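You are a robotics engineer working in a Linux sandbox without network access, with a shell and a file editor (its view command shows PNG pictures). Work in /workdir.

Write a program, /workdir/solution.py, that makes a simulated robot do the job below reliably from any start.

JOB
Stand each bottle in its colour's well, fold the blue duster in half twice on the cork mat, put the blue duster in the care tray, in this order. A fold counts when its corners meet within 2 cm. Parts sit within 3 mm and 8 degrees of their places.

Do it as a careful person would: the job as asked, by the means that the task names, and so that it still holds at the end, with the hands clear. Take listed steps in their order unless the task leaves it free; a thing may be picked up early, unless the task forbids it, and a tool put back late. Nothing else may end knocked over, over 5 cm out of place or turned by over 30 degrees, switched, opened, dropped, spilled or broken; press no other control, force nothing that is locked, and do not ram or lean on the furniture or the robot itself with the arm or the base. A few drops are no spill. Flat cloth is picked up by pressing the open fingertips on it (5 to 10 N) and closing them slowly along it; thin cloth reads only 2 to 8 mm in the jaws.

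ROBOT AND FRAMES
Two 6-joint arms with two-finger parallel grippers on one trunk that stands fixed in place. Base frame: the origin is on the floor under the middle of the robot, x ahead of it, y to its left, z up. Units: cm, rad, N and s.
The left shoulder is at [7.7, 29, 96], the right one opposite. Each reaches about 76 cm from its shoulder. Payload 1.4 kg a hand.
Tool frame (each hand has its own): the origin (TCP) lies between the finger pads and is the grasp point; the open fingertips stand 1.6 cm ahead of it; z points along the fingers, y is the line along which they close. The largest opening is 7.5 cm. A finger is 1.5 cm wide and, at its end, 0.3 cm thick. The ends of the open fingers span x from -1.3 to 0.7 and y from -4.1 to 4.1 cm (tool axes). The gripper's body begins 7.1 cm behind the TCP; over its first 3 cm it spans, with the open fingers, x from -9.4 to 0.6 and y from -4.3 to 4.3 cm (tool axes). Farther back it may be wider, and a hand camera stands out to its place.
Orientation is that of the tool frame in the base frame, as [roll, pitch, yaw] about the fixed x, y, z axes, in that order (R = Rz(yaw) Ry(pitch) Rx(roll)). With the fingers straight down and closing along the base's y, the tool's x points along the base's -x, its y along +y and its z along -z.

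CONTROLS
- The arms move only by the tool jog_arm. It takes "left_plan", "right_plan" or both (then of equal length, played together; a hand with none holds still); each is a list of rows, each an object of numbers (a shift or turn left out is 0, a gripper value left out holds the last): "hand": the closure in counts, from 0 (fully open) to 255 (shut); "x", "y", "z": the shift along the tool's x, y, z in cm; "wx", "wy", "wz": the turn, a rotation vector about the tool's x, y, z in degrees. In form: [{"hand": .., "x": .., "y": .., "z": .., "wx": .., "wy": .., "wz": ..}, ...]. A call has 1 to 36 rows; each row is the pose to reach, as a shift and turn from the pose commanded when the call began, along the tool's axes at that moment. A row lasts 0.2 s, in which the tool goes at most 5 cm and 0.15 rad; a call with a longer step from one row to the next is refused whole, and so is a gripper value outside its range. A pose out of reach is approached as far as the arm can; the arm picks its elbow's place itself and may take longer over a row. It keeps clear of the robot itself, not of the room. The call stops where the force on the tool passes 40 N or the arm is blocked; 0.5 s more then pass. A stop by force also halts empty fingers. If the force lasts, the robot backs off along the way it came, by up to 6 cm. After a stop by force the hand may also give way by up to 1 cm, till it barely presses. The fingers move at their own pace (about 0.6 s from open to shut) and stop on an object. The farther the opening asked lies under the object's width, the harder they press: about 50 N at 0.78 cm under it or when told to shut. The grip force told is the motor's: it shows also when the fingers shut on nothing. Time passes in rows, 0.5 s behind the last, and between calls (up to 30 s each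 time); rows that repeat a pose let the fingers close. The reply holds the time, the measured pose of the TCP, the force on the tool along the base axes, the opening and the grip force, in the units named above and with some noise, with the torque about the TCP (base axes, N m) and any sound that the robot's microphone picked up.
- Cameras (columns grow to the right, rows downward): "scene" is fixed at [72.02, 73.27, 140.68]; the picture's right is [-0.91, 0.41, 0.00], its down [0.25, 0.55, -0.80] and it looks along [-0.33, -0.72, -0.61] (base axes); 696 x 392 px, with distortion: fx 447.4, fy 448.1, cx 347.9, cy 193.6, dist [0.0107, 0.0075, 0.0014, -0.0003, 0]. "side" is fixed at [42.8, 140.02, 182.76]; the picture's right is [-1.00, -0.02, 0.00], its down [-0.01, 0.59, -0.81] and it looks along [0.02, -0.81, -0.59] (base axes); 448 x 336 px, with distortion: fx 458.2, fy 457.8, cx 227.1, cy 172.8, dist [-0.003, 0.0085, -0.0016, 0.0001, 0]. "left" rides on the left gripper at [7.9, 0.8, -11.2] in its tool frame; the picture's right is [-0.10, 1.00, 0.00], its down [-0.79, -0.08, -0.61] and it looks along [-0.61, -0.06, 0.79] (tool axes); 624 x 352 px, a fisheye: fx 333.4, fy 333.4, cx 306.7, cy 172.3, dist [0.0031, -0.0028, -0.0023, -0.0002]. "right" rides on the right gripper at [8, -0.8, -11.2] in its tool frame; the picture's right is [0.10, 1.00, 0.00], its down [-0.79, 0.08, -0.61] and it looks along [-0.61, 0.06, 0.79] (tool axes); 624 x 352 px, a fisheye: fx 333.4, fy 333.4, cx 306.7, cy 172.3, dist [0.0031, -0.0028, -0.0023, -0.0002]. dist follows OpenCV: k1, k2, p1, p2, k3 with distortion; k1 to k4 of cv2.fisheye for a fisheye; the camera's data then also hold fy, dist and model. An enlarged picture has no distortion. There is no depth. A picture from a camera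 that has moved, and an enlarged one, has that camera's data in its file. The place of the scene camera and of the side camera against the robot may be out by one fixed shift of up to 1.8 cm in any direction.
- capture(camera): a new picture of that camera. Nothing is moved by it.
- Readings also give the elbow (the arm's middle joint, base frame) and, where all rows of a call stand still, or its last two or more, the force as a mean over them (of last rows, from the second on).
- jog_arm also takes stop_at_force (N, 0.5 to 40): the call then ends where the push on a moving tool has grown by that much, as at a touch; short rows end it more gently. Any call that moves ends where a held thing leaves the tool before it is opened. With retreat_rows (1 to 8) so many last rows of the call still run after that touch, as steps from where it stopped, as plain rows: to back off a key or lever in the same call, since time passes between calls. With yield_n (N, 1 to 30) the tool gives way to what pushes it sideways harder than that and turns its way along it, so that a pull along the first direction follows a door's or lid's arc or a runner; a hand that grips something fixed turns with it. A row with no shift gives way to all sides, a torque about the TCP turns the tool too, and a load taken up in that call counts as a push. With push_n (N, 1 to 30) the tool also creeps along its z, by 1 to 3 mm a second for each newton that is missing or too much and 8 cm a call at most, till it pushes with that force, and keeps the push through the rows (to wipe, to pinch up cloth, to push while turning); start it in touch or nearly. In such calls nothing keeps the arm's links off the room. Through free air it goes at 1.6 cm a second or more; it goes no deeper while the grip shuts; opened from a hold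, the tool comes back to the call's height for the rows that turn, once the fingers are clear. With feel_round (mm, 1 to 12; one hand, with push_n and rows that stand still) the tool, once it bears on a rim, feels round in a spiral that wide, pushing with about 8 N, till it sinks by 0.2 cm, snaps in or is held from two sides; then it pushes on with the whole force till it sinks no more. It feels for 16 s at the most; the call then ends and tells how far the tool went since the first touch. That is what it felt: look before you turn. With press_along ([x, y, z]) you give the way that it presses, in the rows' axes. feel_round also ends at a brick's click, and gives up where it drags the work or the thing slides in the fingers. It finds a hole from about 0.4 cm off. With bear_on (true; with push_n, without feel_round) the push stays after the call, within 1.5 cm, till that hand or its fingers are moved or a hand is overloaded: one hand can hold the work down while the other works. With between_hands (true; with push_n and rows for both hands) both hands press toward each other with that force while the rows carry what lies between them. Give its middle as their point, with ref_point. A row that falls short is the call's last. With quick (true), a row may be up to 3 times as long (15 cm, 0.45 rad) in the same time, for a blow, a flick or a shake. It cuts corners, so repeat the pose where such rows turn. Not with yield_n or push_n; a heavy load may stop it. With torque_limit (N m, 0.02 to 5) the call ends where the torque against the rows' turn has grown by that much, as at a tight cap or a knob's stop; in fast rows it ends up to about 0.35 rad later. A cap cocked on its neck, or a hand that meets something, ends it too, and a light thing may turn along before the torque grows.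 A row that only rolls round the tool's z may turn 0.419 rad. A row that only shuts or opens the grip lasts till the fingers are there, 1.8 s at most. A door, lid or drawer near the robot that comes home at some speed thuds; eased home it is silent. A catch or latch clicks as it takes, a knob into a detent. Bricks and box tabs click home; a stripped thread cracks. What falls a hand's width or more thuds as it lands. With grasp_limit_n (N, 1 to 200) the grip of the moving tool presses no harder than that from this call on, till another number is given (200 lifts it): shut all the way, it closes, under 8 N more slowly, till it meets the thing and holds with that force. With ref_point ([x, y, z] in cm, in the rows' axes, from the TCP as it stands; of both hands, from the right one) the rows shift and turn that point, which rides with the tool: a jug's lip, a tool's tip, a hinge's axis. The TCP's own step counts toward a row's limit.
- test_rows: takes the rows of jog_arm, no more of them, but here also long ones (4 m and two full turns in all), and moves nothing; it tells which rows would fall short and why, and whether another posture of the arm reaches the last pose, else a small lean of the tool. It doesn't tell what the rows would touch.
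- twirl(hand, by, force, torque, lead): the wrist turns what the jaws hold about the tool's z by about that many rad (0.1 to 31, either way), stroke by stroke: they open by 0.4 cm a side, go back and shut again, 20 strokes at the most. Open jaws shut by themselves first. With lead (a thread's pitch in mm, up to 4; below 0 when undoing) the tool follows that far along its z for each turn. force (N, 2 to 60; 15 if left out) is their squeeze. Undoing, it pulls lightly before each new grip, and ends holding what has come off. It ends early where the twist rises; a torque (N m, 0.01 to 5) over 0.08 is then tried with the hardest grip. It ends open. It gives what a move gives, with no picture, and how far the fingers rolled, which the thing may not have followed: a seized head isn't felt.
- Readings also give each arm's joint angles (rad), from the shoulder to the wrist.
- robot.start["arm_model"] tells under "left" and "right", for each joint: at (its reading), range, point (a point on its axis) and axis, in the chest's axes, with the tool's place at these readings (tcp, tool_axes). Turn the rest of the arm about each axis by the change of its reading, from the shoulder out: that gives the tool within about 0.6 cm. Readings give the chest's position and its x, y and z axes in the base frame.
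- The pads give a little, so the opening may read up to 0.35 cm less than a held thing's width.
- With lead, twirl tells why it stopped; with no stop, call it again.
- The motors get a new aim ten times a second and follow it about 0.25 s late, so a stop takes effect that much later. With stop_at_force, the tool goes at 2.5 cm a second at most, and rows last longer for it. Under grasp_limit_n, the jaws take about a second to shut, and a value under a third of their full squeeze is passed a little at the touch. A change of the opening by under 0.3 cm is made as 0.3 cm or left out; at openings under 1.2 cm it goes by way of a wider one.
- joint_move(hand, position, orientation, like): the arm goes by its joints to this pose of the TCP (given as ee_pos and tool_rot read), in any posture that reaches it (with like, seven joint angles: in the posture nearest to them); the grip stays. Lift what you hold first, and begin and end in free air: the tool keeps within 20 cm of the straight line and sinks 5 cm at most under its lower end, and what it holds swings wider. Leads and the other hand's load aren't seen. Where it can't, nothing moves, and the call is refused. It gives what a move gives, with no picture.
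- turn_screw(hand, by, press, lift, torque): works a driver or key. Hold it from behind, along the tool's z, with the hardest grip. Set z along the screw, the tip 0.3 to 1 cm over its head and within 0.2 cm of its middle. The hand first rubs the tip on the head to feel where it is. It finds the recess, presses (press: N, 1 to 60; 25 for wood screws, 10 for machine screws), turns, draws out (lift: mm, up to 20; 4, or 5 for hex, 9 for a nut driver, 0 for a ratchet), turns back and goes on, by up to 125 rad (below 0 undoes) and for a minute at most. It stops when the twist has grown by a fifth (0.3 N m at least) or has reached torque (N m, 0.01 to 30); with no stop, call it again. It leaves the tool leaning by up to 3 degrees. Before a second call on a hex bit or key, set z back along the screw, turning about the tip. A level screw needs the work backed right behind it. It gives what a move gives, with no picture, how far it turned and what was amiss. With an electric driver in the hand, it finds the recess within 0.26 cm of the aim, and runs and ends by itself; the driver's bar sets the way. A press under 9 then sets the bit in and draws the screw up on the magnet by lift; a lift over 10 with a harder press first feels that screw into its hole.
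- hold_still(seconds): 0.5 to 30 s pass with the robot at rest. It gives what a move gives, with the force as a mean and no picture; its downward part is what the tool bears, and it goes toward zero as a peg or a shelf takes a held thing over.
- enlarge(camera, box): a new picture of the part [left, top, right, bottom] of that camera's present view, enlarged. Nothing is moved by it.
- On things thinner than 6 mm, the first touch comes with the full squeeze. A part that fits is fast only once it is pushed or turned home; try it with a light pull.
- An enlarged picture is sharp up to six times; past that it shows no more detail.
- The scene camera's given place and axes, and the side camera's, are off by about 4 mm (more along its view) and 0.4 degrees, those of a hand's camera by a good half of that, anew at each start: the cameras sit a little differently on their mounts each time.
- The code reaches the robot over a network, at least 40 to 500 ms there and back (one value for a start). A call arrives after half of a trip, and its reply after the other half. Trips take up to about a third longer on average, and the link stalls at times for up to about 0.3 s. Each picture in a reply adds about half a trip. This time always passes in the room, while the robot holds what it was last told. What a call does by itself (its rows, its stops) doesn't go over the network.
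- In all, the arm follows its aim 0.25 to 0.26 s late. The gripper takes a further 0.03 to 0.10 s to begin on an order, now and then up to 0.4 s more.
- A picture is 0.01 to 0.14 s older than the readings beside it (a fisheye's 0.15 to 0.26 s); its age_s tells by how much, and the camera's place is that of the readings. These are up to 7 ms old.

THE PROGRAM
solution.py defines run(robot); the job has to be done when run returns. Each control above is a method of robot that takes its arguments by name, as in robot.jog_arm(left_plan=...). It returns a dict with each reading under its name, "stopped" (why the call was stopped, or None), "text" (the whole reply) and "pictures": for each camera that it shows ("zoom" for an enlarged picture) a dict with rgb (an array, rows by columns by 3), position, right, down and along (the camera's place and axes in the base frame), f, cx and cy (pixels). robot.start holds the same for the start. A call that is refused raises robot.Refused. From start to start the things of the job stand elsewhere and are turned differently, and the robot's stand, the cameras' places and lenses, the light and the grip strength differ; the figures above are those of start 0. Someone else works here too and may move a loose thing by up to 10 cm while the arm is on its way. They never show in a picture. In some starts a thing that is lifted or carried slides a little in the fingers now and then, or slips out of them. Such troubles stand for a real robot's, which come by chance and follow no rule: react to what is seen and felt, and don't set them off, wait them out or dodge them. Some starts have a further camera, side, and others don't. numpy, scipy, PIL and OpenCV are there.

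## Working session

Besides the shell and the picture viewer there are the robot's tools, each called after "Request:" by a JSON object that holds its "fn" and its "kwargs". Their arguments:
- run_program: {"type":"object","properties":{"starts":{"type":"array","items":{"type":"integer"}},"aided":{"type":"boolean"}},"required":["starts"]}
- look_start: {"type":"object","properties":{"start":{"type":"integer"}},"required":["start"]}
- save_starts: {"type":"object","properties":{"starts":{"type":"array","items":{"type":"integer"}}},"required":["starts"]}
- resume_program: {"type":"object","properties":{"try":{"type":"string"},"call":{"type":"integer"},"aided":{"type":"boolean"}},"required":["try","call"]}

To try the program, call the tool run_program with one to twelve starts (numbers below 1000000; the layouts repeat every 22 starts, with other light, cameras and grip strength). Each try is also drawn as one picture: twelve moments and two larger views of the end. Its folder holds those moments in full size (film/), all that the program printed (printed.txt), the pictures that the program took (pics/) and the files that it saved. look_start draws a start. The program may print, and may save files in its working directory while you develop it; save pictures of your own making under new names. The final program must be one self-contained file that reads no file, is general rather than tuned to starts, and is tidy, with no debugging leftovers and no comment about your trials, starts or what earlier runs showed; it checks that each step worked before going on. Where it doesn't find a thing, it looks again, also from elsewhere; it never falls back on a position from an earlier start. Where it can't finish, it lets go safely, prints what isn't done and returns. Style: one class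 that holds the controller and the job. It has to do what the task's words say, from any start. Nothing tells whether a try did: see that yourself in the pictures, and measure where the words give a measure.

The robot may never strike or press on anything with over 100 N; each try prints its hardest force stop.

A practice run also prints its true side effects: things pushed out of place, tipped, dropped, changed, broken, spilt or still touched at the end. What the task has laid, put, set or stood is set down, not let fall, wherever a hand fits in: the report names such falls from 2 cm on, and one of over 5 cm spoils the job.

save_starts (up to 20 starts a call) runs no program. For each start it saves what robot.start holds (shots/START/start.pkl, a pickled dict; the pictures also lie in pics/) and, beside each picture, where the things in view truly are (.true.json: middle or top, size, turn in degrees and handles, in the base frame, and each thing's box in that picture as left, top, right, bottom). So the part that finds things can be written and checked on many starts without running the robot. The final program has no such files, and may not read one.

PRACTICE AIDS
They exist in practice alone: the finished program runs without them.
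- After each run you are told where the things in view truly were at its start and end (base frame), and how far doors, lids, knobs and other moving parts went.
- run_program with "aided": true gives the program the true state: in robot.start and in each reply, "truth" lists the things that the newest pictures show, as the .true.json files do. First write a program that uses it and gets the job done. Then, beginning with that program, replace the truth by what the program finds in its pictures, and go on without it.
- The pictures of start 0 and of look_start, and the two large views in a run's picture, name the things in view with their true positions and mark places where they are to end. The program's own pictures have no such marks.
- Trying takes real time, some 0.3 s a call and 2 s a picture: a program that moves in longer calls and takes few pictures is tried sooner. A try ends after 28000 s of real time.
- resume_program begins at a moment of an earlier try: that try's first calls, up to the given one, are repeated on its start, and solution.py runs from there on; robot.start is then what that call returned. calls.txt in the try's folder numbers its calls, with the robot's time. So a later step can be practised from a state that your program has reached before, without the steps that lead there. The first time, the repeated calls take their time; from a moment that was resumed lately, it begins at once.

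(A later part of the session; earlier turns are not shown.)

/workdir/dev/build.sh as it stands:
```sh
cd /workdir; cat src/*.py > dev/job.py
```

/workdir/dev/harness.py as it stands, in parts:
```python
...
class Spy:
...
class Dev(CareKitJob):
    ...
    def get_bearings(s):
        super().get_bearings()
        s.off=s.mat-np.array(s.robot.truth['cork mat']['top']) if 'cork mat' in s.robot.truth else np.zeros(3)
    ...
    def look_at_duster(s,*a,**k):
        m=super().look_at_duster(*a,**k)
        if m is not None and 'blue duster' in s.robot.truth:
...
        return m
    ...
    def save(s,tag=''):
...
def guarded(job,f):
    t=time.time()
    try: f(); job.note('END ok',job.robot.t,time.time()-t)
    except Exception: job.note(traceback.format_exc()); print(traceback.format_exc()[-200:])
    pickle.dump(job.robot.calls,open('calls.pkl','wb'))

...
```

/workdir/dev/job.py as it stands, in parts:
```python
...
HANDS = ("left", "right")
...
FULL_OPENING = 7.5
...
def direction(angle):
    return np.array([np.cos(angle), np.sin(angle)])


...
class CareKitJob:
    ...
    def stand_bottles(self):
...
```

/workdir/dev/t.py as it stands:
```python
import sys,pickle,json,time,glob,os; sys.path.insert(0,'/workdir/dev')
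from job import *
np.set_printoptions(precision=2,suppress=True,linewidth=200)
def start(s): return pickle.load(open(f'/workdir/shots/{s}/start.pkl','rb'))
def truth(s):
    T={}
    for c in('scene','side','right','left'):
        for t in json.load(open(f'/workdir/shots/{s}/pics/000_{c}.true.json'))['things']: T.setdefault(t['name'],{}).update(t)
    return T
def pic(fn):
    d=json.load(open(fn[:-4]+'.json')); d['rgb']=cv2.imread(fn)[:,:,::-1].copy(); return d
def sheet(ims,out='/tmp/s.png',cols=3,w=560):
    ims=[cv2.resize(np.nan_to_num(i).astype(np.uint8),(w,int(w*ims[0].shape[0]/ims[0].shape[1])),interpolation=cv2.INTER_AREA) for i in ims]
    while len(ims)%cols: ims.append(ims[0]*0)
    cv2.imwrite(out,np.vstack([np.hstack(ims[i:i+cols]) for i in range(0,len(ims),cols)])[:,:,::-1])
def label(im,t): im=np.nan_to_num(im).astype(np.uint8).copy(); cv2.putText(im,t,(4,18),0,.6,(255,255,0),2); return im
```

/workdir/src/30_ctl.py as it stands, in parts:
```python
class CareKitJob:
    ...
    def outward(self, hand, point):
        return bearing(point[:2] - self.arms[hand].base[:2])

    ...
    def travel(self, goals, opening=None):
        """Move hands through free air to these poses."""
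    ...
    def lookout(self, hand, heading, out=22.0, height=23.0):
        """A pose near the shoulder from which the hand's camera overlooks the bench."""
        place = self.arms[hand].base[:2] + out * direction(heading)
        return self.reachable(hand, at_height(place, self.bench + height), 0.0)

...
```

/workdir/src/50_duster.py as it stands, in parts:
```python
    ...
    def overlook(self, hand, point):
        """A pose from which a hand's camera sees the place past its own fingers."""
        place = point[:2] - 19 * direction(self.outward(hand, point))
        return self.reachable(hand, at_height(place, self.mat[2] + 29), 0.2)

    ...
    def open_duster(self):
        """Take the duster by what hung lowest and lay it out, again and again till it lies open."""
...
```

```bash
cd /workdir; cat src/50_duster.py; cat dev/harness.py; cat dev/maps.py; cat dev/ps.py
```

```text
    # ------------------------------------------------------------ seeing the duster

    def duster_votes(self, view, grid):
        """For cells on the mat's plane: 1 where a view shows the duster, -1 where it shows none."""
        rgb = np.nan_to_num(sample(view.rgb, project(view, at_height(grid, self.mat[2] + 0.1))))
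        warm, light = warmth(rgb), rgb.sum(-1)
        inside = MAT_SIDE / 2 - abs((grid - self.mat[:2]) @ turn(UP * self.mat_yaw)[:2, :2]).max(-1)
        bare = np.where(inside > 0.3, warm > 0.06, (warm > -0.07) & (light > 220) & (light < 560))
        return (warm < -0.08).astype(np.float32) - bare

    def look_at_duster(self, hands=("left",)):
        """Map the duster from the fixed cameras and these hands' cameras."""
        grid = plane_grid(self.mat, 34, MAP_STEP)
        around = at_height(rectangle(self.mat, self.mat_yaw, MAT_SIDE + 8), self.mat[2])
        views = [self.look_closer(name, around) for name in self.fixed]
        views += [self.look(hand) for hand in hands]
        votes = np.array([self.duster_votes(view, grid) for view in views])
        mask = ndimage.binary_opening((votes.max(0) > 0) & (votes.min(0) >= 0), iterations=2)
        parts, count = ndimage.label(mask)
        if count == 0:
            return None
        mask = ndimage.binary_fill_holes(parts == 1 + np.bincount(parts[mask])[1:].argmax())
        return make_map(grid, mask, ~votes.any(0), views)

    def overlook(self, hand, point):
        """A pose from which a hand's camera sees the place past its own fingers."""
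        place = point[:2] - 19 * direction(self.outward(hand, point))
        return self.reachable(hand, at_height(place, self.mat[2] + 29), 0.2)

    def survey_duster(self):
        """Stand back and map the duster; look from elsewhere too where a part is hidden."""
        for attempt, hands in enumerate((("left",), ("left",), HANDS)):
            self.travel({hand: self.overlook(hand, self.duster_place + [0, 12 * (hand == "left"), 0][:2]
                                             * np.array(attempt == 2))
                         if hand in hands else self.lookout(hand, 0.1) for hand in HANDS}, FULL_OPENING)
            duster = self.look_at_duster(hands)
            if duster is not None:
                self.duster_place = duster.middle
                if duster.hidden < 3 or attempt == 2:
                    return duster
        raise Unfinished("the duster was not found")

    def shift_seen(self, hand, duster, point):
        """How far a hand's camera sees the duster's outline near a point off the map's, or None
        if it isn't there any more."""
        reach, half = 6, 25
        votes = self.duster_votes(self.look(hand), plane_grid(point, half * MAP_STEP, MAP_STEP))
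        mapped = duster.depth_at(plane_grid(point, (half + reach) * MAP_STEP, MAP_STEP)) > 0
        match = cv2.matchTemplate(2 * mapped.astype(np.float32) - 1, votes, cv2.TM_CCORR)
        match /= abs(votes).sum() + 1
        shifts = -plane_grid(np.zeros(2), reach * MAP_STEP, MAP_STEP)
        best = (match - 0.01 * norm(shifts) ** 2).argmax()
        self.note("seen", hand, shifts.reshape(-1, 2)[best], match.flat[best], match[reach, reach])
        there = mapped[reach:-reach, reach:-reach]
        if match.flat[best] > 0.9:
            return shifts.reshape(-1, 2)[best]
        return np.zeros(2) if (votes[there] < 0).mean() < 0.2 else None

    # ------------------------------------------------------------ handling the duster

    def tip(self, hand):
        position, axes = self.pose(hand)
        return position + axes @ FINGERTIP

    def heading(self, hand):
        return bearing(-across(self.pose(hand)[1][:2, 1]))

    def tip_pose(self, hand, point, heading, tilt=0.1):
        """The pose with the fingertips at a point that is nearest to this heading and lean."""
        outward = self.outward(hand, point)
        aside = wrap(heading - outward)
        steepest = min(0.9 + 0.08 * (point[2] - self.mat[2]), 1.6)
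        options = sorted(itertools.product(np.linspace(0, 1, 7), np.arange(0.03, steepest, 0.07)),
                         key=lambda option: 1.5 * option[0] * abs(aside) + abs(option[1] - tilt))
        best = -np.inf, None
        for part, lean in options:
            axes = tool_axes(outward + aside * (1 - part), lean)
            pose = point - axes @ FINGERTIP, axes
            margin = self.margin(hand, pose)
            if margin > 0.1:
                return pose
            best = max(best, (margin, pose), key=lambda option: option[0])
        return best[1]

    def pinch_pose(self, hand, spot, height):
        outward = self.outward(hand, spot.place)
        heading = outward + wrap(bearing(spot.inward) + np.pi / 2 - outward, np.pi)
        return self.tip_pose(hand, at_height(spot.place, self.mat[2] + height), heading)

    def can_pinch(self, spots):
        """How well the hands reach their spots and keep apart; below 0 they don't."""
        poses = {hand: self.pinch_pose(hand, spot, 0.5) for hand, spot in spots.items()}
        merits = [min(10 * self.margin(hand, pose) - 0.3, 0.7) + 0.3 * -pose[1][2, 2]
                  for hand, pose in poses.items()]
        bodies = [self.body(hand, pose, 4) for hand, pose in poses.items()]
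        merits += [self.clearance(centres[10:], radii[10:]) + 1 for centres, radii in bodies]
        if len(bodies) == 2:
            (left, left_radii), (right, right_radii) = bodies
            merits.append(((norm(left[:, None] - right) - left_radii[:, None] - right_radii).min() - 2) / 4)
        return min(merits)

    def press(self, hand, spot):
        """Bear on the mat and shut the fingers slowly, the outer one doing the sliding."""
        axes = self.pose(hand)[1]
        down, inward = axes.T @ -UP, np.sign(axes[:2, 1] @ spot.inward) * np.array([0, 1.0, 0])
        rows = [make_row(down * depth, opening=spot.width) for depth in (0.5, 1, 1.4, 1.6, 1.6, 1.6)]
        for opening in np.linspace(spot.width, 0, int(spot.width / 0.4) + 1)[1:]:
            rows.append(make_row(1.6 * down + inward * spot.slide * (spot.width - opening) / 2,
                                 opening=opening))
        self.jog({hand: rows}, push_n=spot.force, press_along=down.tolist(), grasp_limit_n=200)

    def pinch(self, spots, duster):
        """Pinch the duster at a spot for each hand. Tells whether all hold it."""
        widths = {hand: spot.width for hand, spot in spots.items()}
        self.travel({hand: self.pinch_pose(hand, spot, 7) for hand, spot in spots.items()},
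                    max(widths.values()))
        for hand, spot in spots.items():
            shift = self.shift_seen(hand, duster, spot.place)
            if shift is None:
                return False
            spot.place = spot.place + shift
        for height in (2.0, 0.7):
            self.move({hand: [self.pinch_pose(hand, spot, height)] for hand, spot in spots.items()},
                      speed=2.5)
        for hand, spot in spots.items():
            self.note("tip off", hand, self.tip(hand) - at_height(spot.place, self.mat[2]))
            self.press(hand, spot)
        self.set_fingers(spots, 0)
        self.move({hand: [(self.pose(hand)[0] + 4.5 * UP, self.pose(hand)[1])] for hand in spots},
                  speed=2)
        if all(self.holds_duster(hand) for hand in spots):
            return True
        self.put_down(spots)
        return False

    def holds_duster(self, hand):
        return 0.06 < self.opening(hand) < 2.5

    def lead(self, ways, headings, speed=3.5, **options):
        """Lead fingertips in step along straight lines through points."""
        paths = {hand: [] for hand in ways}
        last = {hand: self.tip(hand) for hand in ways}
        for points in zip(*ways.values()):
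            count = int(max(norm(p - last[h]) for h, p in zip(ways, points)) / (2 * speed)) + 1
            for hand, point in zip(ways, points):
                paths[hand] += [self.tip_pose(hand, p, headings[hand])
                                for p in np.linspace(last[hand], point, count + 1)[1:]]
                last[hand] = point
        return self.move(paths, speed=speed, **options)

    def put_down(self, hands):
        """Set down what the hands hold where they are, open them and lift them clear."""
        headings = {hand: self.heading(hand) for hand in hands}
        if max(self.tip(hand)[2] for hand in hands) > self.mat[2] + 1.8:
            self.lead({h: [at_height(self.tip(h), self.mat[2] + 0.8)] for h in hands}, headings)
        self.set_fingers(hands, 3.5)
        self.lead({hand: [self.tip(hand) + 7 * UP] for hand in hands}, headings)

    def work_place(self):
        """The middle of the part of the mat where both hands reach the open duster best."""
        play = (MAT_SIDE - DUSTER_SIDE) / 2 - 1
        return np.clip([44.0, 0.0], self.mat[:2] - play, self.mat[:2] + play)

    def trail(self):
        """With one hand: hang the duster up, then draw it out over the mat toward the left."""
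        hand = next(hand for hand in HANDS if self.holds_duster(hand))
        length, headings = 1.4 * DUSTER_SIDE, {hand: self.heading(hand)}
        end = np.array([self.work_place()[0] - 4, self.mat[1] + 15, self.mat[2]])
        top = end + [0, -0.9 * length, length]
        self.lead({hand: [(self.tip(hand) + top) / 2 + 10 * UP, top]}, headings)
        self.state = self.robot.hold_still(seconds=0.5)
        self.lead({hand: [top + [0, 9, -9], end + [0, -4, 3], end + 0.8 * UP]}, headings)
        self.put_down([hand])

    def hang(self, x, length):
        """With both hands: lift the duster clear and square it to the robot above the line x."""
        left, right = self.tip("left"), self.tip("right")
        span, angle = norm(left - right), wrap(bearing(left - right) - np.pi / 2)
        first = (left + right) / 2
        last = np.array([x, self.work_place()[1] - max(DUSTER_SIDE - 3 - span, 0) / 4, self.mat[2] + length])
        headings = {hand: self.heading(hand) - angle for hand in HANDS}
        ways = {hand: [] for hand in HANDS}
        for part in (0.25, 0.5, 0.75, 1):
            middle = first + (last - first) * [part, part, np.sin(part * np.pi / 2)]
            half = at_height(direction(np.pi / 2 + angle * (1 - part)), 0) * span / 2
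            ways["left"].append(middle + half)
            ways["right"].append(middle - half)
        self.lead(ways, headings)
        self.state = self.robot.hold_still(seconds=0.5)
        return {hand: way[-1] for hand, way in ways.items()}, headings

    def spread(self, length):
        """With both hands: hang the duster up, then lay it out away from the robot."""
        place = self.work_place()
        far = place[0] - DUSTER_SIDE / 2 + length - 1
        for hand, side in zip(HANDS, (1, -1)):
            base = self.arms[hand].base
            far = min(far, base[0] + (REACH ** 2 - (place[1] + side * 13 - base[1]) ** 2) ** 0.5)
        tops, headings = self.hang(far - length - 3, length + 2)
        self.lead({hand: [top + [9, 0, -8], top + [length - 1, 0, 1 - length],
                          at_height(top + [length + 3, 0, 0], self.mat[2] + 0.8)]
                   for hand, top in tops.items()}, headings)
        self.put_down(HANDS)

    def best_hands(self, *spots):
        """Which hand should take which spot, or None if they can't."""
        options = [dict(zip(hands, spots)) for hands in itertools.permutations(HANDS, len(spots))]
        if len(spots) == 2:
            options = [o for o in options if unit(o["left"].place - o["right"].place)[1] > -0.45]
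        merits = [self.can_pinch(option) for option in options]
        self.note("hands", [list(o) for o in options], merits)
        return options[np.argmax(merits)] if max(merits) > 0 else None

    def open_duster(self):
        """Take the duster by what hung lowest and lay it out, again and again till it lies open."""
        drawn = None
        for _ in range(self.rounds):
            duster = self.survey_duster()
            if duster.area > 0.95 * DUSTER_SIDE ** 2:
                return duster
            pair = drawn is not None and next(filter(None, (
                self.best_hands(*spots) for spots in pairs_to_spread(duster, drawn))), None)
            if pair:
                self.planned(duster, pair)
                if self.pinch(pair, duster):
                    span = norm(pair["left"].place - pair["right"].place)
                    self.spread(np.hypot(DUSTER_SIDE, max(DUSTER_SIDE - 4 - span, 0)) - 1)
                    drawn = np.array([1.0, 0.0])
            else:
                spots = {"left": tip_to_lift(duster, drawn, self.arms["left"].base)}
                self.planned(duster, spots)
                if self.pinch(spots, duster):
                    self.trail()
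                    drawn = np.array([0.0, 1.0])
        raise Unfinished("the duster could not be laid open")

    rounds = 6

    def planned(self, duster, spots):
        pass

import sys,pickle,time,traceback,os; sys.path.insert(0,'/workdir/dev')
from job import *
np.set_printoptions(precision=2,suppress=True,linewidth=200)
def fmt(v):
    if isinstance(v,(float,np.floating)): return f'{v:.2f}'
    if isinstance(v,dict): return '{'+', '.join(f'{k}: {fmt(x)}' for k,x in v.items())+'}'
    if isinstance(v,(tuple,list)): return '('+', '.join(fmt(x) for x in v)+')'
    return str(v)
class Spy:
    def __init__(s,robot,n=0):
        s.r=robot; s.start=robot.start; s.Refused=robot.Refused; s.n=n; s.truth={}; s.f=open('log.txt','w'); s.t=0; s.see(robot.start); s.calls=[('start',{},{k:v for k,v in robot.start.items() if k!='pictures'})]
    def see(s,rep):
        for t in rep.get('truth') or []: s.truth[t['name']]=dict(s.truth.get(t['name'],{}),**t,n=s.n)
    def __getattr__(s,name):
        def call(**k):
            s.n+=1
            rep=getattr(s.r,name)(**k); s.see(rep); s.t=rep.get('t',s.t)
            s.calls.append((name,k,{a:b for a,b in rep.items() if a!='pictures'}))
            if name in('capture','enlarge'): s.f.write(f"  #{s.n} {name} {k['camera']}\n")
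            else:
                hs=[h for h in HANDS if h+'_plan' in k or k.get('hand')==h] or HANDS
                o={a:b for a,b in k.items() if not a.endswith('_plan') and a!='press_along'}
                s.f.write(f"  #{s.n} t{rep.get('t')} {name} n={len(k.get(hs[0]+'_plan',[]))} {o or ''} "+' | '.join(f"{h[0]} {rep[h+'_ee_pos']} F{rep[h+'_contact_force']} w{rep[h+'_gripper_width']}" for h in hs)+(f" STOP {rep['stopped']}" if rep.get('stopped') else '')+''.join(' SND '+l for l in rep['text'].split('\n') if 'sound' in l.lower() or 'hear' in l.lower())+'\n')
            s.f.flush(); return rep
        return call
class Dev(CareKitJob):
    def note(s,*v):
        s.robot.f.write(' '.join(fmt(x) for x in v)+'\n'); s.robot.f.flush()
    def T(s,name,key='centre'):
        return np.array(s.robot.truth[name][key],float)+s.off
    def get_bearings(s):
        super().get_bearings()
        s.off=s.mat-np.array(s.robot.truth['cork mat']['top']) if 'cork mat' in s.robot.truth else np.zeros(3)
    def corners(s,say=True):
        t=s.robot.truth['blue duster']; k=np.array(t['own_corners'])+s.off
        if say: s.note('TRUE corners',(k-s.mat).round(1).tolist(),'open',t.get('lies_open'),'top',t.get('top_z'),'sides',norm(k-np.roll(k,-1,0)).round(1),'n',t['n'])
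        return k
    def look_at_duster(s,*a,**k):
        m=super().look_at_duster(*a,**k)
        if m is not None and 'blue duster' in s.robot.truth:
            s.note('MAP',s.robot.n,'area',m.area,'hidden',m.hidden); s.dump_map(m,s.corners())
        elif m is not None: s.note('MAP',s.robot.n,'area',m.area,'hidden',m.hidden); s.dump_map(m,None)
        return m
    def dump_map(s,m,k):
        tops=[np.nan_to_num(sample(v.rgb,project(v,at_height(plane_grid(s.mat,34,.1),s.mat[2]+.1)))).clip(0,255).astype(np.uint8) for v in m.views]
        s.last_map=f'map{s.robot.n:03d}.pkl'
        pickle.dump(dict(mask=np.packbits(m.mask),unseen=np.packbits(m.mask),shape=m.mask.shape,mat=s.mat,corners=k,cams=[(v.name,v.position) for v in m.views],tops=[cv2.imencode('.jpg',t,[1,95])[1] for t in tops],truth=s.robot.truth.get('blue duster')),open(f'map{s.robot.n:03d}.pkl','wb'))
    def planned(s,m,spots):
        d=pickle.load(open(s.last_map,'rb')); d['spots']={h:vars(p).copy() for h,p in spots.items()}; pickle.dump(d,open(s.last_map,'wb'))
    def grips(s,tag,hands):
        if 'blue duster' not in s.robot.truth: return
        s.robot.capture(camera='scene'); k=s.corners(False)
        s.note(tag,*[f"{h} w{s.opening(h)} corner{norm(k-s.tip(h)).argmin()} d{norm(k-s.tip(h)).min():.1f}" for h in hands])
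    def pinch(s,spots,m):
        ok=super().pinch(spots,m); s.note('PINCH',ok,*[f'{h} w{s.opening(h)}' for h in spots]); return ok
    def hang(s,*a):
        r=super().hang(*a); s.grips('HUNG',HANDS); return r
    def save(s,tag=''):
        d={k:v for k,v in s.__dict__.items() if k!='robot'}
        d=pickle.loads(pickle.dumps(d))
        for v in list(d['views'].values()): v.rgb=v.rgb.astype(np.float16)
        for l in d['edges_seen'].values():
            for v,e in l:
                if not any(v is w for w in d['views'].values()): v.rgb=None
        d['state']={k:v for k,v in d['state'].items() if k!='pictures'}
        pickle.dump((d,s.robot.n,s.robot.truth),open(f'ck{s.robot.n}{tag}.pkl','wb')); s.note('CHECKPOINT',s.robot.n,tag)
def restore(cls,fn,robot=None):
    d,n,truth=pickle.load(open(fn,'rb')); j=cls.__new__(cls); j.__dict__.update(d)
    for v in j.views.values(): v.rgb=v.rgb.astype(np.float32)
    if robot is not None: j.robot=Spy(robot,n); j.robot.truth={**truth,**j.robot.truth}
    else: j.robot=SimpleNamespace(truth=truth,f=sys.stdout,n=n)
    return j
def guarded(job,f):
    t=time.time()
    try: f(); job.note('END ok',job.robot.t,time.time()-t)
    except Exception: job.note(traceback.format_exc()); print(traceback.format_exc()[-200:])
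    pickle.dump(job.robot.calls,open('calls.pkl','wb'))

def resume(cls,robot,table):
    st=int(os.getcwd().split('start')[-1].split('_')[0]); return restore(cls,'/workdir/runs/'+table[st],robot)
from t import *
def load_map(f):
    d=pickle.load(open(f,'rb')); n=d['shape'][0]*d['shape'][1]
    for k in('mask','unseen'): d[k]=np.unpackbits(d[k])[:n].reshape(d['shape']).astype(bool)
    d['tops']=[cv2.imdecode(t,1) for t in d['tops']]; d['grid']=plane_grid(d['mat'],34,.2); d['file']=f; return d
def px(d,p): return tuple(int(round(a)) for a in (np.asarray(p)[:2]-d['mat'][:2]+34)*10)
def show(im,crop=90): return np.ascontiguousarray(im[crop:-crop,crop:-crop].transpose(1,0,2)[::-1,::-1])
def draw(d,k=0,outline=True,extra=None,crop=90):
    im=np.clip(d['tops'][k]*1.35,0,255).astype(np.uint8)
    if outline:
        for c in cv2.findContours(d['mask'].astype(np.uint8),cv2.RETR_EXTERNAL,cv2.CHAIN_APPROX_NONE)[0]: cv2.polylines(im,[c*2],True,(255,255,255),1)
    if d['corners'] is not None:
        for p,col in zip(d['corners'],((255,0,0),(0,255,0),(255,255,0),(255,0,255))): cv2.circle(im,px(d,p),4,col,-1)
    for h,p in d.get('spots',{}).items():
        cv2.line(im,px(d,p['place']-p['inward']*p['width']/2),px(d,p['place']+p['inward']*p['width']/2),(0,0,0) if h=='left' else (255,128,0),3)
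    if extra: extra(d,im)
    return label(show(im,crop),d['file'].split('/')[-2].split('_')[1].replace('start','s')+' '+d['file'][-7:-4]+' '+str((d['truth'] or {}).get('lies_open','')))
if __name__=='__main__':
    fs=sorted(sum([glob.glob(f'/workdir/runs/{p}*/map*.pkl') for p in sys.argv[1].split(',')],[])); cols=int(sys.argv[2]); ks=[int(k) for k in (sys.argv[3] if len(sys.argv)>3 else '0').split(',')]
    sheet([draw(d,k,outline=len(sys.argv)<5) for d in map(load_map,fs) for k in ks],cols=cols,w=min(500,1600//cols))
from t import *
# ps.py run pattern cols [crop l,t,r,b] [first last]
fs=[f for r in sys.argv[1].split(',') for f in sorted(glob.glob(f'/workdir/runs/{r}*/pics/*.png')) if any(p in os.path.basename(f) for p in sys.argv[2].split(',')) and not os.path.basename(f).startswith('000')]
cols=int(sys.argv[3]); c=[int(a) for a in sys.argv[4].split(',')] if len(sys.argv)>4 and sys.argv[4]!='-' else [0,0,9999,9999]
if len(sys.argv)>5: fs=fs[int(sys.argv[5]):int(sys.argv[6])]
sheet([label(np.clip(pic(f)['rgb'][c[1]:c[3],c[0]:c[2]]*1.3,0,255),os.path.basename(f)[:-4]) for f in fs],cols=cols,w=min(696,1600//cols))
```

```bash
cd /workdir; python - <<'E'
s=open('src/50_duster.py').read()
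old=s[s.index("        for attempt, hands in enumerate((("):s.index("            duster = self.look_at_duster(hands)")]
new='''        for attempt, hands in enumerate((("left",), ("left",), HANDS)):
            self.travel({hand: self.overlook(hand, self.duster_place) if hand in hands
                         else self.lookout(hand, 0.1) for hand in HANDS}, FULL_OPENING)
'''
s=s.replace(old,new)
s=s.replace('''        place = point[:2] - 19 * direction(self.outward(hand, point))
''','''        place = point[:2] - 19 * direction(self.outward(hand, point))
        if hand == "right":
            place[1] = min(place[1], -8)
''')
open('src/50_duster.py','w').write(s)
E
sh dev/build.sh
cat > solution.py <<'E'
import sys; sys.path.insert(0,'/workdir/dev')
from harness import *
def run(robot):
    j=Dev(Spy(robot))
    guarded(j, lambda: (j.get_bearings(), j.stand_bottles(), j.save(), j.open_duster(), j.save()))
E
cat dev/t.py
```

```text
import sys,pickle,json,time,glob,os; sys.path.insert(0,'/workdir/dev')
from job import *
np.set_printoptions(precision=2,suppress=True,linewidth=200)
def start(s): return pickle.load(open(f'/workdir/shots/{s}/start.pkl','rb'))
def truth(s):
    T={}
    for c in('scene','side','right','left'):
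        for t in json.load(open(f'/workdir/shots/{s}/pics/000_{c}.true.json'))['things']: T.setdefault(t['name'],{}).update(t)
    return T
def pic(fn):
    d=json.load(open(fn[:-4]+'.json')); d['rgb']=cv2.imread(fn)[:,:,::-1].copy(); return d
def sheet(ims,out='/tmp/s.png',cols=3,w=560):
    ims=[cv2.resize(np.nan_to_num(i).astype(np.uint8),(w,int(w*ims[0].shape[0]/ims[0].shape[1])),interpolation=cv2.INTER_AREA) for i in ims]
    while len(ims)%cols: ims.append(ims[0]*0)
    cv2.imwrite(out,np.vstack([np.hstack(ims[i:i+cols]) for i in range(0,len(ims),cols)])[:,:,::-1])
def label(im,t): im=np.nan_to_num(im).astype(np.uint8).copy(); cv2.putText(im,t,(4,18),0,.6,(255,255,0),2); return im
```

Request:
{"fn": "run_program", "kwargs": {"starts": [1,3,4,7,8,10,15,19], "aided": true}}

```text
start 1: the program ran to its end; ended at 128 s after 99 calls; force stops 0; side effects: ck bottle1 is still touched; picture: runs/016_start1/film.png
truly, at the start (base frame, cm): polish bottle middle [36.6, -9.1, 79.4], turned -17.0 degrees; fret oil bottle middle [50.4, -6.0, 79.4], turned 73.0 degrees; cleaner bottle middle [56.0, -9.0, 79.4], turned -85.0 degrees; blue duster middle [54.5, 13.8, 76.4], its own corners [[59.6, 14.2, 74.4], [54.1, 20.9, 74.5], [54.9, 22.1, 79.4], [47.4, 2.8, 74.4]], 25% lying open; cork mat top [53.0, 17.5, 74.3], turned -90.0 degrees; care tray top [44.0, -25.0, 74.6], turned -90.0 degrees; care tray middle [47.0, -25.0, 75.5], turned -90.0 degrees
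truly, at the end (base frame, cm): polish bottle middle [61.2, -30.5, 80.0], turned -34.0 degrees; fret oil bottle middle [57.0, -35.6, 79.9], turned 22.0 degrees; cleaner bottle middle [58.5, -45.0, 80.0], turned -111.0 degrees; blue duster middle [54.5, 13.8, 76.4], its own corners [[59.6, 14.2, 74.4], [54.1, 20.9, 74.5], [54.9, 22.1, 79.4], [47.4, 2.8, 74.4]], 25% lying open; cork mat top [53.0, 17.5, 74.3], turned -90.0 degrees; care tray top [45.6, -35.0, 74.6], turned -101.0 degrees; care tray middle [48.5, -35.6, 75.5], turned -101.0 degrees; yellow plug middle [37.2, 50.2, 74.6], turned 90.0 degrees; red plug middle [42.0, 49.2, 74.6], turned 90.0 degrees; green plug middle [46.8, 52.6, 74.6], turned 90.0 degrees; white plug middle [51.6, 50.0, 74.6], turned 90.0 degrees
^^^^^^^^^^^^^
  File "/workdir/dev/job.py", line 959, in seat_bottle
    raise Unfinished(f"the {colour} bottle does not go into its well")
job.Unfinished: the yellow bottle does not go into its well

start 3: the program ran to its end; ended at 301 s after 166 calls; force stops 0; side effects: none; picture: runs/016_start3/film.png
truly, at the start (base frame, cm): polish bottle middle [26.8, -6.0, 79.4], turned -110.0 degrees; fret oil bottle middle [59.5, -8.3, 79.4], turned 10.0 degrees; cleaner bottle middle [36.2, -9.1, 79.4], turned -19.0 degrees; blue duster middle [51.9, 11.7, 76.5], its own corners [[57.0, 14.3, 74.4], [50.8, 20.2, 74.4], [39.7, 10.8, 74.4], [49.4, -0.3, 74.5]], 25% lying open; cork mat top [48.0, 17.5, 74.3], turned -90.0 degrees; care tray top [39.0, -25.0, 74.6], turned -90.0 degrees; care tray middle [42.0, -25.0, 75.5], turned -90.0 degrees; red plug middle [37.0, 49.2, 74.6], turned 90.0 degrees
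truly, at the end (base frame, cm): polish bottle middle [53.6, -17.5, 80.0], turned -132.0 degrees; fret oil bottle middle [53.6, -24.9, 80.0], turned 31.0 degrees; cleaner bottle middle [53.6, -32.5, 80.0], turned -51.0 degrees; blue duster middle [45.7, 10.9, 74.6], its own corners [[55.6, -2.8, 75.9], [33.2, -2.1, 74.4], [31.4, 25.0, 75.2], [55.6, 22.8, 74.8]], 89% lying open; cork mat top [48.0, 17.5, 74.3], turned -90.0 degrees; care tray top [39.0, -25.0, 74.6], turned -90.0 degrees; care tray middle [42.0, -25.0, 75.5], turned -90.0 degrees; white plug middle [46.6, 50.0, 74.6], turned 90.0 degrees
                    ~~~~~~~~~~~~~^^
  File "/workdir/dev/job.py", line 1214, in open_duster
    raise Unfinished("the duster could not be laid open")
job.Unfinished: the duster could not be laid open

start 4: the program ran to its end; ended at 374 s after 175 calls; force stops 0; side effects: none; picture: runs/016_start4/film.png
truly, at the start (base frame, cm): polish bottle middle [37.4, -1.9, 79.4], turned 148.0 degrees; fret oil bottle middle [57.1, -3.9, 79.4], turned -33.0 degrees; cleaner bottle middle [44.4, -4.2, 79.4], turned -89.0 degrees; blue duster middle [61.3, 23.6, 76.3], its own corners [[66.2, 26.1, 74.7], [57.7, 30.4, 74.4], [67.0, 19.7, 77.0], [62.8, 12.9, 74.4]], 22% lying open; cork mat top [58.0, 22.5, 74.3], turned -90.0 degrees; care tray top [49.0, -20.0, 74.6], turned -90.0 degrees; care tray middle [52.0, -20.0, 75.5], turned -90.0 degrees; red plug middle [47.0, 54.2, 74.6], turned 90.0 degrees; yellow plug middle [42.2, 55.2, 74.6], turned 90.0 degrees
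truly, at the end (base frame, cm): polish bottle middle [63.4, -12.6, 80.0], turned 123.0 degrees; fret oil bottle middle [63.5, -19.9, 80.0], turned -15.0 degrees; cleaner bottle middle [63.6, -27.4, 80.0], turned -120.0 degrees; blue duster middle [52.0, 17.8, 74.8], its own corners [[63.8, 4.9, 76.8], [37.6, 5.2, 75.4], [40.9, 27.8, 75.4], [62.0, 30.2, 74.4]], 73% lying open; cork mat top [58.0, 22.5, 74.3], turned -90.0 degrees; care tray top [49.0, -20.0, 74.6], turned -90.0 degrees; care tray middle [52.0, -20.0, 75.5], turned -90.0 degrees; white plug middle [56.6, 55.0, 74.6], turned 90.0 degrees; red plug middle [47.0, 54.2, 74.6], turned 90.0 degrees; green plug middle [51.8, 57.6, 74.6], turned 90.0 degrees; yellow plug middle [42.2, 55.2, 74.6], turned 90.0 degrees
                    ~~~~~~~~~~~~~^^
  File "/workdir/dev/job.py", line 1214, in open_duster
    raise Unfinished("the duster could not be laid open")
job.Unfinished: the duster could not be laid open

start 7: the program ran to its end; ended at 291 s after 156 calls; force stops 0; side effects: none; picture: runs/016_start7/film.png
truly, at the start (base frame, cm): polish bottle middle [58.4, -8.8, 79.4], turned 146.0 degrees; fret oil bottle middle [48.4, -8.1, 79.4], turned -87.0 degrees; cleaner bottle middle [40.6, -8.2, 79.4], turned 144.0 degrees; blue duster middle [44.8, 15.0, 76.7], its own corners [[49.9, 16.2, 74.4], [46.0, 26.1, 75.4], [51.0, 19.2, 79.0], [37.0, 4.3, 74.4]], 23% lying open; cork mat top [48.0, 17.5, 74.3], turned -90.0 degrees; care tray top [39.0, -25.0, 74.6], turned -90.0 degrees; care tray middle [42.0, -25.0, 75.5], turned -90.0 degrees
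truly, at the end (base frame, cm): polish bottle middle [53.6, -17.6, 80.0], turned 139.0 degrees; fret oil bottle middle [53.6, -25.0, 80.0], turned -70.0 degrees; cleaner bottle middle [53.6, -32.5, 80.0], turned 109.0 degrees; blue duster middle [55.0, 16.4, 74.9], its own corners [[59.2, -0.5, 74.5], [42.4, 21.0, 74.9], [55.7, 27.6, 75.7], [43.2, 17.3, 75.5]], 45% lying open; cork mat top [48.0, 17.5, 74.3], turned -90.0 degrees; white plug middle [46.6, 50.0, 74.6], turned 90.0 degrees; care tray middle [42.0, -25.0, 75.5], turned -90.0 degrees; red plug middle [37.0, 49.2, 74.6], turned 90.0 degrees; green plug middle [41.8, 52.6, 74.6], turned 90.0 degrees; yellow plug middle [32.2, 50.2, 74.6], turned 90.0 degrees
                    ~~~~~~~~~~~~~^^
  File "/workdir/dev/job.py", line 1214, in open_duster
    raise Unfinished("the duster could not be laid open")
job.Unfinished: the duster could not be laid open

start 8: the program ran to its end; ended at 374 s after 166 calls; force stops 0; side effects: none; picture: runs/016_start8/film.png
truly, at the start (base frame, cm): polish bottle middle [38.1, -13.2, 79.4], turned -179.0 degrees; fret oil bottle middle [50.8, -12.9, 79.4], turned -22.0 degrees; cleaner bottle middle [30.2, -11.8, 79.4], turned 33.0 degrees; blue duster middle [52.9, 13.8, 75.9], its own corners [[55.2, 16.8, 74.4], [46.4, 18.3, 74.7], [55.9, 18.8, 75.4], [56.6, 1.1, 74.5]], 22% lying open; cork mat top [53.0, 12.5, 74.3], turned -90.0 degrees; care tray top [44.0, -30.0, 74.6], turned -90.0 degrees; care tray middle [47.0, -30.0, 75.5], turned -90.0 degrees
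truly, at the end (base frame, cm): polish bottle middle [58.6, -22.6, 80.0], turned 164.0 degrees; fret oil bottle middle [58.6, -30.0, 80.0], turned -80.0 degrees; cleaner bottle middle [58.6, -37.4, 80.0], turned -13.0 degrees; blue duster middle [54.0, 5.2, 75.1], its own corners [[61.7, -5.4, 76.7], [48.6, -4.7, 74.9], [42.2, 14.7, 75.4], [59.6, 12.0, 76.3]], 58% lying open; cork mat top [53.0, 12.5, 74.3], turned -90.0 degrees; care tray top [44.0, -30.0, 74.6], turned -90.0 degrees; care tray middle [47.0, -30.0, 75.5], turned -90.0 degrees; white plug middle [51.6, 45.0, 74.6], turned 90.0 degrees; red plug middle [42.0, 44.2, 74.6], turned 90.0 degrees; green plug middle [46.8, 47.6, 74.6], turned 90.0 degrees; yellow plug middle [37.2, 45.2, 74.6], turned 90.0 degrees
                    ~~~~~~~~~~~~~^^
  File "/workdir/dev/job.py", line 1214, in open_duster
    raise Unfinished("the duster could not be laid open")
job.Unfinished: the duster could not be laid open

start 10: the program ran to its end; ended at 295 s after 184 calls; force stops 0; side effects: none; picture: runs/016_start10/film.png
truly, at the start (base frame, cm): polish bottle middle [32.8, -7.0, 79.4], turned 170.0 degrees; fret oil bottle middle [39.6, -8.7, 79.4], turned 59.0 degrees; cleaner bottle middle [25.4, -8.4, 79.4], turned 154.0 degrees; blue duster middle [47.6, 14.9, 76.4], its own corners [[50.7, 17.2, 74.4], [42.5, 23.2, 74.4], [51.4, 21.6, 76.2], [45.7, 3.2, 74.4]], 20% lying open; cork mat top [43.0, 17.5, 74.3], turned -90.0 degrees; care tray top [34.0, -25.0, 74.6], turned -90.0 degrees; care tray middle [37.0, -25.0, 75.5], turned -90.0 degrees
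truly, at the end (base frame, cm): polish bottle middle [48.6, -17.6, 80.0], turned 153.0 degrees; fret oil bottle middle [48.6, -25.0, 80.0], turned 31.0 degrees; cleaner bottle middle [48.6, -32.5, 80.0], turned 90.0 degrees; blue duster middle [55.8, 7.5, 74.8], its own corners [[55.9, 20.5, 74.9], [41.5, 17.6, 74.5], [49.4, -10.1, 74.7], [57.5, -0.3, 74.9]], 61% lying open; cork mat top [43.0, 17.5, 74.3], turned -90.0 degrees; care tray top [34.0, -25.0, 74.6], turned -90.0 degrees; care tray middle [37.0, -25.0, 75.5], turned -90.0 degrees; white plug middle [41.6, 50.0, 74.6], turned 90.0 degrees; red plug middle [32.0, 49.2, 74.6], turned 90.0 degrees; green plug middle [36.8, 52.6, 74.6], turned 90.0 degrees; yellow plug middle [27.2, 50.2, 74.6], turned 90.0 degrees
                    ~~~~~~~~~~~~~^^
  File "/workdir/dev/job.py", line 1214, in open_duster
    raise Unfinished("the duster could not be laid open")
job.Unfinished: the duster could not be laid open

start 15: the program ran to its end; ended at 76 s after 66 calls; force stops 0; side effects: none; picture: runs/016_start15/film.png
truly, at the start (base frame, cm): polish bottle middle [47.1, -18.9, 79.4], turned 166.0 degrees; fret oil bottle middle [59.4, -19.2, 79.4], turned 62.0 degrees; cleaner bottle middle [24.8, -18.8, 79.4], turned -129.0 degrees; blue duster middle [46.0, 4.2, 76.0], its own corners [[48.8, 6.9, 74.4], [40.2, 7.9, 74.4], [49.1, 10.4, 79.1], [49.4, -7.8, 74.5]], 22% lying open; cork mat top [48.0, 7.5, 74.3], turned -90.0 degrees; care tray top [39.0, -35.0, 74.6], turned -90.0 degrees; care tray middle [42.0, -35.0, 75.5], turned -90.0 degrees; red plug middle [37.0, 39.2, 74.6], turned 90.0 degrees; yellow plug middle [32.2, 40.2, 74.6], turned 90.0 degrees
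truly, at the end (base frame, cm): polish bottle middle [47.1, -18.9, 79.4], turned 166.0 degrees; fret oil bottle middle [59.4, -19.2, 79.4], turned 62.0 degrees; cleaner bottle middle [24.8, -18.8, 79.4], turned -129.0 degrees; blue duster middle [46.0, 4.2, 76.0], its own corners [[48.8, 6.9, 74.4], [40.2, 7.9, 74.4], [49.1, 10.4, 79.1], [49.4, -7.8, 74.5]], 22% lying open; cork mat top [48.0, 7.5, 74.3], turned -90.0 degrees; care tray top [39.0, -35.0, 74.6], turned -90.0 degrees; yellow plug middle [32.2, 40.2, 74.6], turned 90.0 degrees; red plug middle [37.0, 39.2, 74.6], turned 90.0 degrees; green plug middle [41.8, 42.6, 74.6], turned 90.0 degrees; white plug middle [46.6, 40.0, 74.6], turned 90.0 degrees; care tray middle [42.0, -35.0, 75.5], turned -90.0 degrees
     ~~~~~~~~~~~~~~~^^
  File "/workdir/dev/job.py", line 977, in stand_bottles
    raise Unfinished("a bottle could not be stood in its well")
job.Unfinished: a bottle could not be stood in its well

start 19: the program ran to its end; ended at 290 s after 162 calls; force stops 0; side effects: none; picture: runs/016_start19/film.png
truly, at the start (base frame, cm): polish bottle middle [33.6, -3.5, 79.4], turned -52.0 degrees; fret oil bottle middle [52.3, -1.8, 79.4], turned 9.0 degrees; cleaner bottle middle [24.5, -3.8, 79.4], turned -41.0 degrees; blue duster middle [44.4, 25.3, 76.4], its own corners [[47.7, 28.6, 74.4], [40.0, 30.8, 74.4], [47.9, 30.7, 74.9], [48.5, 12.3, 74.5]], 19% lying open; cork mat top [43.0, 22.5, 74.3], turned -90.0 degrees; care tray top [34.0, -20.0, 74.6], turned -90.0 degrees; care tray middle [37.0, -20.0, 75.5], turned -90.0 degrees
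truly, at the end (base frame, cm): polish bottle middle [48.6, -12.5, 80.0], turned -71.0 degrees; fret oil bottle middle [48.6, -19.9, 80.0], turned 28.0 degrees; cleaner bottle middle [48.6, -27.5, 80.0], turned -89.0 degrees; blue duster middle [53.0, 18.8, 74.8], its own corners [[55.4, 34.6, 74.7], [45.3, 20.2, 74.7], [56.3, -0.4, 74.1], [42.3, 19.5, 74.4]], 50% lying open; cork mat top [43.0, 22.5, 74.3], turned -90.0 degrees; care tray top [34.0, -20.0, 74.6], turned -90.0 degrees; white plug middle [41.6, 55.0, 74.6], turned 90.0 degrees; care tray middle [37.0, -20.0, 75.5], turned -90.0 degrees; red plug middle [32.0, 54.2, 74.6], turned 90.0 degrees; green plug middle [36.8, 57.6, 74.6], turned 90.0 degrees; yellow plug middle [27.2, 55.2, 74.6], turned 90.0 degrees
                    ~~~~~~~~~~~~~^^
  File "/workdir/dev/job.py", line 1214, in open_duster
    raise Unfinished("the duster could not be laid open")
job.Unfinished: the duster could not be laid open
```

```bash
cd /workdir; cut -c1-210 runs/016_start1/log.txt | head -130
```

```text
  #1 t2.8 jog_arm n=4  l [36.59, 15.1, 91.18] F[1.1, -0.1, -0.2] w7.51 | r [36.69, -11.33, 94.99] F[0.1, 0.8, -0.8] w7.51
  #2 capture left
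  #3 capture right
  #4 t5.8 jog_arm n=6  l [29.22, 31.09, 97.41] F[-0.9, -0.2, -0.4] w7.51 | r [27.19, -23.64, 96.57] F[0.6, 0.1, 0.9] w7.51
  #5 capture left
  #6 capture right
  #7 capture scene
  #8 capture side
plans {red: (1.37, 0.35), yellow: (1.18, 0.45), green: (1.50, 0.45)}
  #9 t11.5 jog_arm n=8  r [33.14, -10.27, 88.02] F[0.1, 0.3, 0.8] w5.99
  #10 capture right
  #11 t13.9 jog_arm n=4  r [35.82, -8.06, 79.79] F[0.1, -0.3, 0.2] w5.99
  #12 t15.5 jog_arm n=1 {'grasp_limit_n': 40} r [35.91, -8.02, 79.84] F[-0.3, -0.7, 0.8] w3.49
  #13 t16.4 jog_arm n=2  r [35.65, -8.3, 83.79] F[0.2, -0.3, -1.6] w3.49
  #14 t19.1 jog_arm n=10  r [58.37, -16.32, 85.5] F[1.4, 0.3, -0.9] w3.49
  #15 capture right
held [2.46 0.08 5.  ] [ 0.01 -0.01  1.  ] 0.84 ring [ 58.24 -16.74  76.53] [0.17 0.15 0.01] 0.57
  #16 t21.1 jog_arm n=3  r [58.71, -17.45, 84.34] F[-2.0, -0.2, -1.9] w3.49
step 1.40 [-0.07 -0.09  1.52]
  #17 t22.1 jog_arm n=2  r [58.83, -17.39, 83.55] F[-0.5, 0.1, -1.5] w3.49
step 0.70 [0.05 0.01 0.73]
  #18 t23.3 jog_arm n=3  r [58.61, -17.55, 81.54] F[-2.0, 0.2, -0.6] w3.49
step -1.00 [-0.23 -0.2  -1.25]
  #19 t24.3 jog_arm n=2  r [58.68, -17.44, 80.51] F[0.0, 0.4, 1.4] w3.49
step -2.50 [-0.16 -0.07 -2.27]
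  #20 t25.3 jog_arm n=1  r [59.0, -17.32, 80.59] F[0.0, 0.7, 0.2] w5.49
  #21 t26.4 jog_arm n=3  r [55.74, -18.19, 88.13] F[0.8, 1.2, -0.2] w5.49
  #22 capture right
seated [0.16 0.1  0.12] [-0.01  0.    1.  ] 0.85
  #23 capture scene
  #24 capture side
plans {red: (1.36, 0.35), yellow: (1.22, 0.65)}
  #25 t30.5 jog_arm n=4  r [52.61, -8.88, 88.29] F[-2.5, -1.8, -0.5] w5.99
  #26 capture right
  #27 t32.9 jog_arm n=4  r [55.96, -8.6, 80.05] F[-3.0, -0.9, 0.2] w5.99
  #28 t35.0 jog_arm n=1 {'grasp_limit_n': 40} r [55.96, -8.56, 79.88] F[-0.3, -0.3, 0.3] w3.49
  #29 t36.0 jog_arm n=2  r [55.6, -8.78, 83.59] F[1.9, 1.3, -1.4] w3.49
  #30 t38.6 jog_arm n=10  r [58.79, -32.47, 85.74] F[-1.3, 0.2, -1.9] w3.49
  #31 capture right
held [2.01 0.05 5.07] [-0.02 -0.    1.  ] 0.87 ring [ 58.16 -31.58  76.52] [-0.05  0.07  0.  ] 0.59
  #32 t40.8 jog_arm n=3  r [58.68, -32.5, 84.25] F[2.8, -1.7, -0.5] w3.49
step 1.40 [0.05 0.06 1.54]
  #33 t41.8 jog_arm n=2  r [58.53, -32.55, 83.35] F[0.1, 0.4, -1.3] w3.49
step 0.70 [-0.12  0.01  0.64]
  #34 t42.9 jog_arm n=3  r [58.65, -32.6, 81.86] F[-0.4, 0.2, -0.3] w3.49
step -1.00 [-0.01 -0.03 -0.84]
  #35 t44.1 jog_arm n=3  r [58.67, -32.63, 80.45] F[-2.0, 0.3, 2.7] w3.49
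step -2.50 [ 0.02 -0.04 -2.25]
  #36 t45.1 jog_arm n=1  r [58.76, -32.51, 80.17] F[-0.1, -0.5, 0.1] w5.51
  #37 t46.3 jog_arm n=3  r [55.87, -32.38, 87.85] F[3.0, -0.4, 0.0] w5.51
  #38 capture right
seated [ 0.03 -0.05  0.07] [-0.01  0.01  1.  ] 0.85
  #39 capture scene
  #40 capture side
plans {yellow: (0.98, 0.55)}
  #41 t51.0 jog_arm n=8  r [46.19, -7.77, 88.31] F[0.5, 0.1, 0.3] w5.99
  #42 capture right
  #43 t53.5 jog_arm n=4  r [49.82, -5.59, 79.83] F[-1.6, -1.5, 0.3] w5.99
  #44 t54.2 jog_arm n=1  r [50.23, -5.28, 80.08] F[-1.8, 0.5, 0.1] w5.99
  #45 t55.8 jog_arm n=1 {'grasp_limit_n': 40} r [50.32, -5.26, 80.12] F[0.6, 0.2, 1.2] w3.46
  #46 t57.4 jog_arm n=2  r [49.96, -5.44, 83.79] F[-0.1, 1.7, -0.7] w3.47
  #47 t59.8 jog_arm n=9  r [58.34, -22.93, 85.93] F[-2.6, 3.7, -2.2] w3.47
  #48 capture right
held [3.51 0.13 5.07] [0.07 0.03 1.  ] 0.49 ring [ 52.07 -30.24  76.52] [-6. -6.  0.] 0.00
  #49 capture scene
  #50 capture side
  #51 t65.9 jog_arm n=20  r [59.33, -37.63, 86.37] F[-1.2, 0.2, -1.6] w3.46
step 1.40 [-0.57 -1.04  2.9 ]
  #52 t67.3 jog_arm n=4  r [59.89, -38.09, 86.01] F[-4.0, -0.8, 8.0] w3.46
step 0.70 [ 0.09 -1.67  2.5 ]
  #53 t68.8 jog_arm n=4  r [61.48, -36.42, 86.12] F[-0.6, -0.1, 8.7] w3.53
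step 0.70 [2.02 0.23 2.57]
  #54 t70.2 jog_arm n=4  r [61.69, -36.45, 86.02] F[-1.7, -1.9, 13.7] w3.47
step 0.70 [2.39 0.35 2.47]
  #55 t71.6 jog_arm n=4  r [61.63, -36.51, 85.9] F[-1.6, 0.6, 15.6] w3.47
step 0.70 [2.3  0.25 2.35]
  #56 t73.1 jog_arm n=4  r [61.4, -36.46, 85.74] F[-0.9, 0.7, 17.5] w3.47
step 0.70 [2.01 0.22 2.19]
  #57 t74.5 jog_arm n=4  r [61.21, -36.84, 85.54] F[1.0, 0.0, 19.9] w3.47
step 0.70 [ 1.74 -0.21  1.99]
  #58 t76.6 jog_arm n=5  r [61.83, -36.48, 86.41] F[-0.3, 0.3, 2.3] w3.47 STOP stopped in row 5 (right hand): the arm was blocked; the commanded pose is now the measured one
step -1.00 [2.76 0.27 2.84]
  #59 t78.5 jog_arm n=7  r [61.7, -36.78, 86.11] F[-1.0, 0.1, 7.4] w3.47
step -1.00 [ 2.45 -0.12  2.54]
  #60 t79.5 jog_arm n=2  r [59.57, -36.97, 86.31] F[-1.1, 1.2, -1.0] w3.47
  #61 t82.3 jog_arm n=11  r [60.32, -36.35, 86.16] F[-2.2, -0.6, 2.8] w3.47
  #62 capture right
held [4.68 0.17 3.94] [ 0.24 -0.23  0.94] 0.43 ring [ 59.22 -36.69  76.81] [-0.15 -1.65  0.3 ] 0.27
  #63 t84.1 jog_arm n=3  r [60.94, -37.34, 86.42] F[-1.1, -0.2, 5.6] w3.49
step 1.40 [1.56 0.33 2.66]
  #64 t85.5 jog_arm n=4  r [61.08, -37.7, 86.27] F[-0.2, 0.2, 7.7] w3.47
step 0.70 [ 1.9  -0.12  2.51]
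  #65 t86.9 jog_arm n=4  r [60.99, -37.83, 86.1] F[0.9, -0.3, 8.2] w3.47
step 0.70 [ 1.79 -0.2   2.34]
  #66 t88.3 jog_arm n=4  r [60.64, -37.88, 85.91] F[1.4, 0.2, 9.6] w3.47
step 0.70 [ 1.34 -0.27  2.16]
  #67 t90.0 jog_arm n=3  r [61.2, -38.04, 86.67] F[0.5, 0.0, -0.3] w3.47 STOP stopped in row 3 (right hand): the arm was blocked; the commanded pose is now the measured one
step 0.70 [ 2.13 -0.46  2.9 ]
  #68 t91.4 jog_arm n=4  r [60.84, -37.8, 86.24] F[0.6, 0.7, 3.3] w3.47
step 0.70 [ 1.52 -0.22  2.48]
  #69 t92.7 jog_arm n=4  r [60.79, -37.9, 86.15] F[1.0, -1.0, 5.3] w3.47
step 0.70 [ 1.48 -0.32  2.39]
  #70 t94.5 jog_arm n=6  r [60.92, -38.25, 85.83] F[-0.1, -1.3, 11.0] w3.47
step -1.00 [ 1.82 -0.72  2.08]
  #71 t96.6 jog_arm n=5  r [61.49, -39.09, 86.22] F[0.6, -0.3, -0.7] w3.47 STOP stopped in row 5 (right hand): the arm was blocked; the commanded pose is now the measured one
step -1.00 [ 2.63 -1.68  2.47]
  #72 t97.6 jog_arm n=2  r [60.72, -38.91, 88.86] F[1.2, -1.4, -0.4] w3.47
  #73 t98.8 jog_arm n=3  r [60.32, -35.69, 85.85] F[-1.7, -0.6, -1.4] w3.47
  #74 capture right
held [6.22 0.11 0.97] [ 0.58 -0.54  0.61] 0.34 ring [ 59.32 -36.98  76.82] [-0.05 -1.94  0.3 ] 0.37
  #75 t101.3 jog_arm n=6  r [59.96, -38.25, 85.13] F[-2.0, 0.7, 1.6] w3.47
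step 1.40 [-0.18  0.03  1.28]
  #76 t102.1 jog_arm n=1  r [60.03, -38.51, 84.94] F[-2.9, -0.2, 1.5] w3.47
step 0.70 [ 0.07 -0.26  1.09]
  #77 t102.9 jog_arm n=1  r [60.08, -38.31, 84.84] F[-0.5, -0.2, 0.5] w3.47
step 0.69 [ 0.19 -0.06  0.99]
  #78 t103.7 jog_arm n=1  r [60.0, -38.3, 84.37] F[-1.8, -0.2, 2.4] w3.47
step 0.59 [ 0.02 -0.01  0.53]
  #79 t104.8 jog_arm n=3  r [59.99, -38.34, 83.08] F[-2.0, -0.7, 1.5] w3.47
step -1.00 [ 0.1  -0.05 -0.74]
  #80 t106.0 jog_arm n=3  r [60.31, -38.32, 82.49] F[-4.4, 0.2, 5.6] w3.47
step -2.50 [ 0.39 -0.02 -1.32]
  #81 t107.0 jog_arm n=2  r [60.5, -37.95, 82.51] F[-8.1, 1.3, 14.0] w3.47
step -2.50 [ 0.57  0.21 -1.3 ]
  #82 t108.0 jog_arm n=2  r [59.46, -38.18, 82.99] F[1.4, 0.6, -1.1] w3.47
  #83 t109.9 jog_arm n=6  r [60.09, -35.95, 86.01] F[-2.6, 0.9, -0.4] w3.47
  #84 capture right
held [6.17 0.11 1.49] [ 0.53 -0.63  0.57] 0.12 ring [ 59.33 -37.04  76.87] [-0.04 -2.    0.35] 0.29
  #85 t112.3 jog_arm n=6  r [59.99, -37.54, 85.11] F[-1.3, 0.0, 0.6] w3.47
step 1.40 [0.13 0.03 1.21]
```

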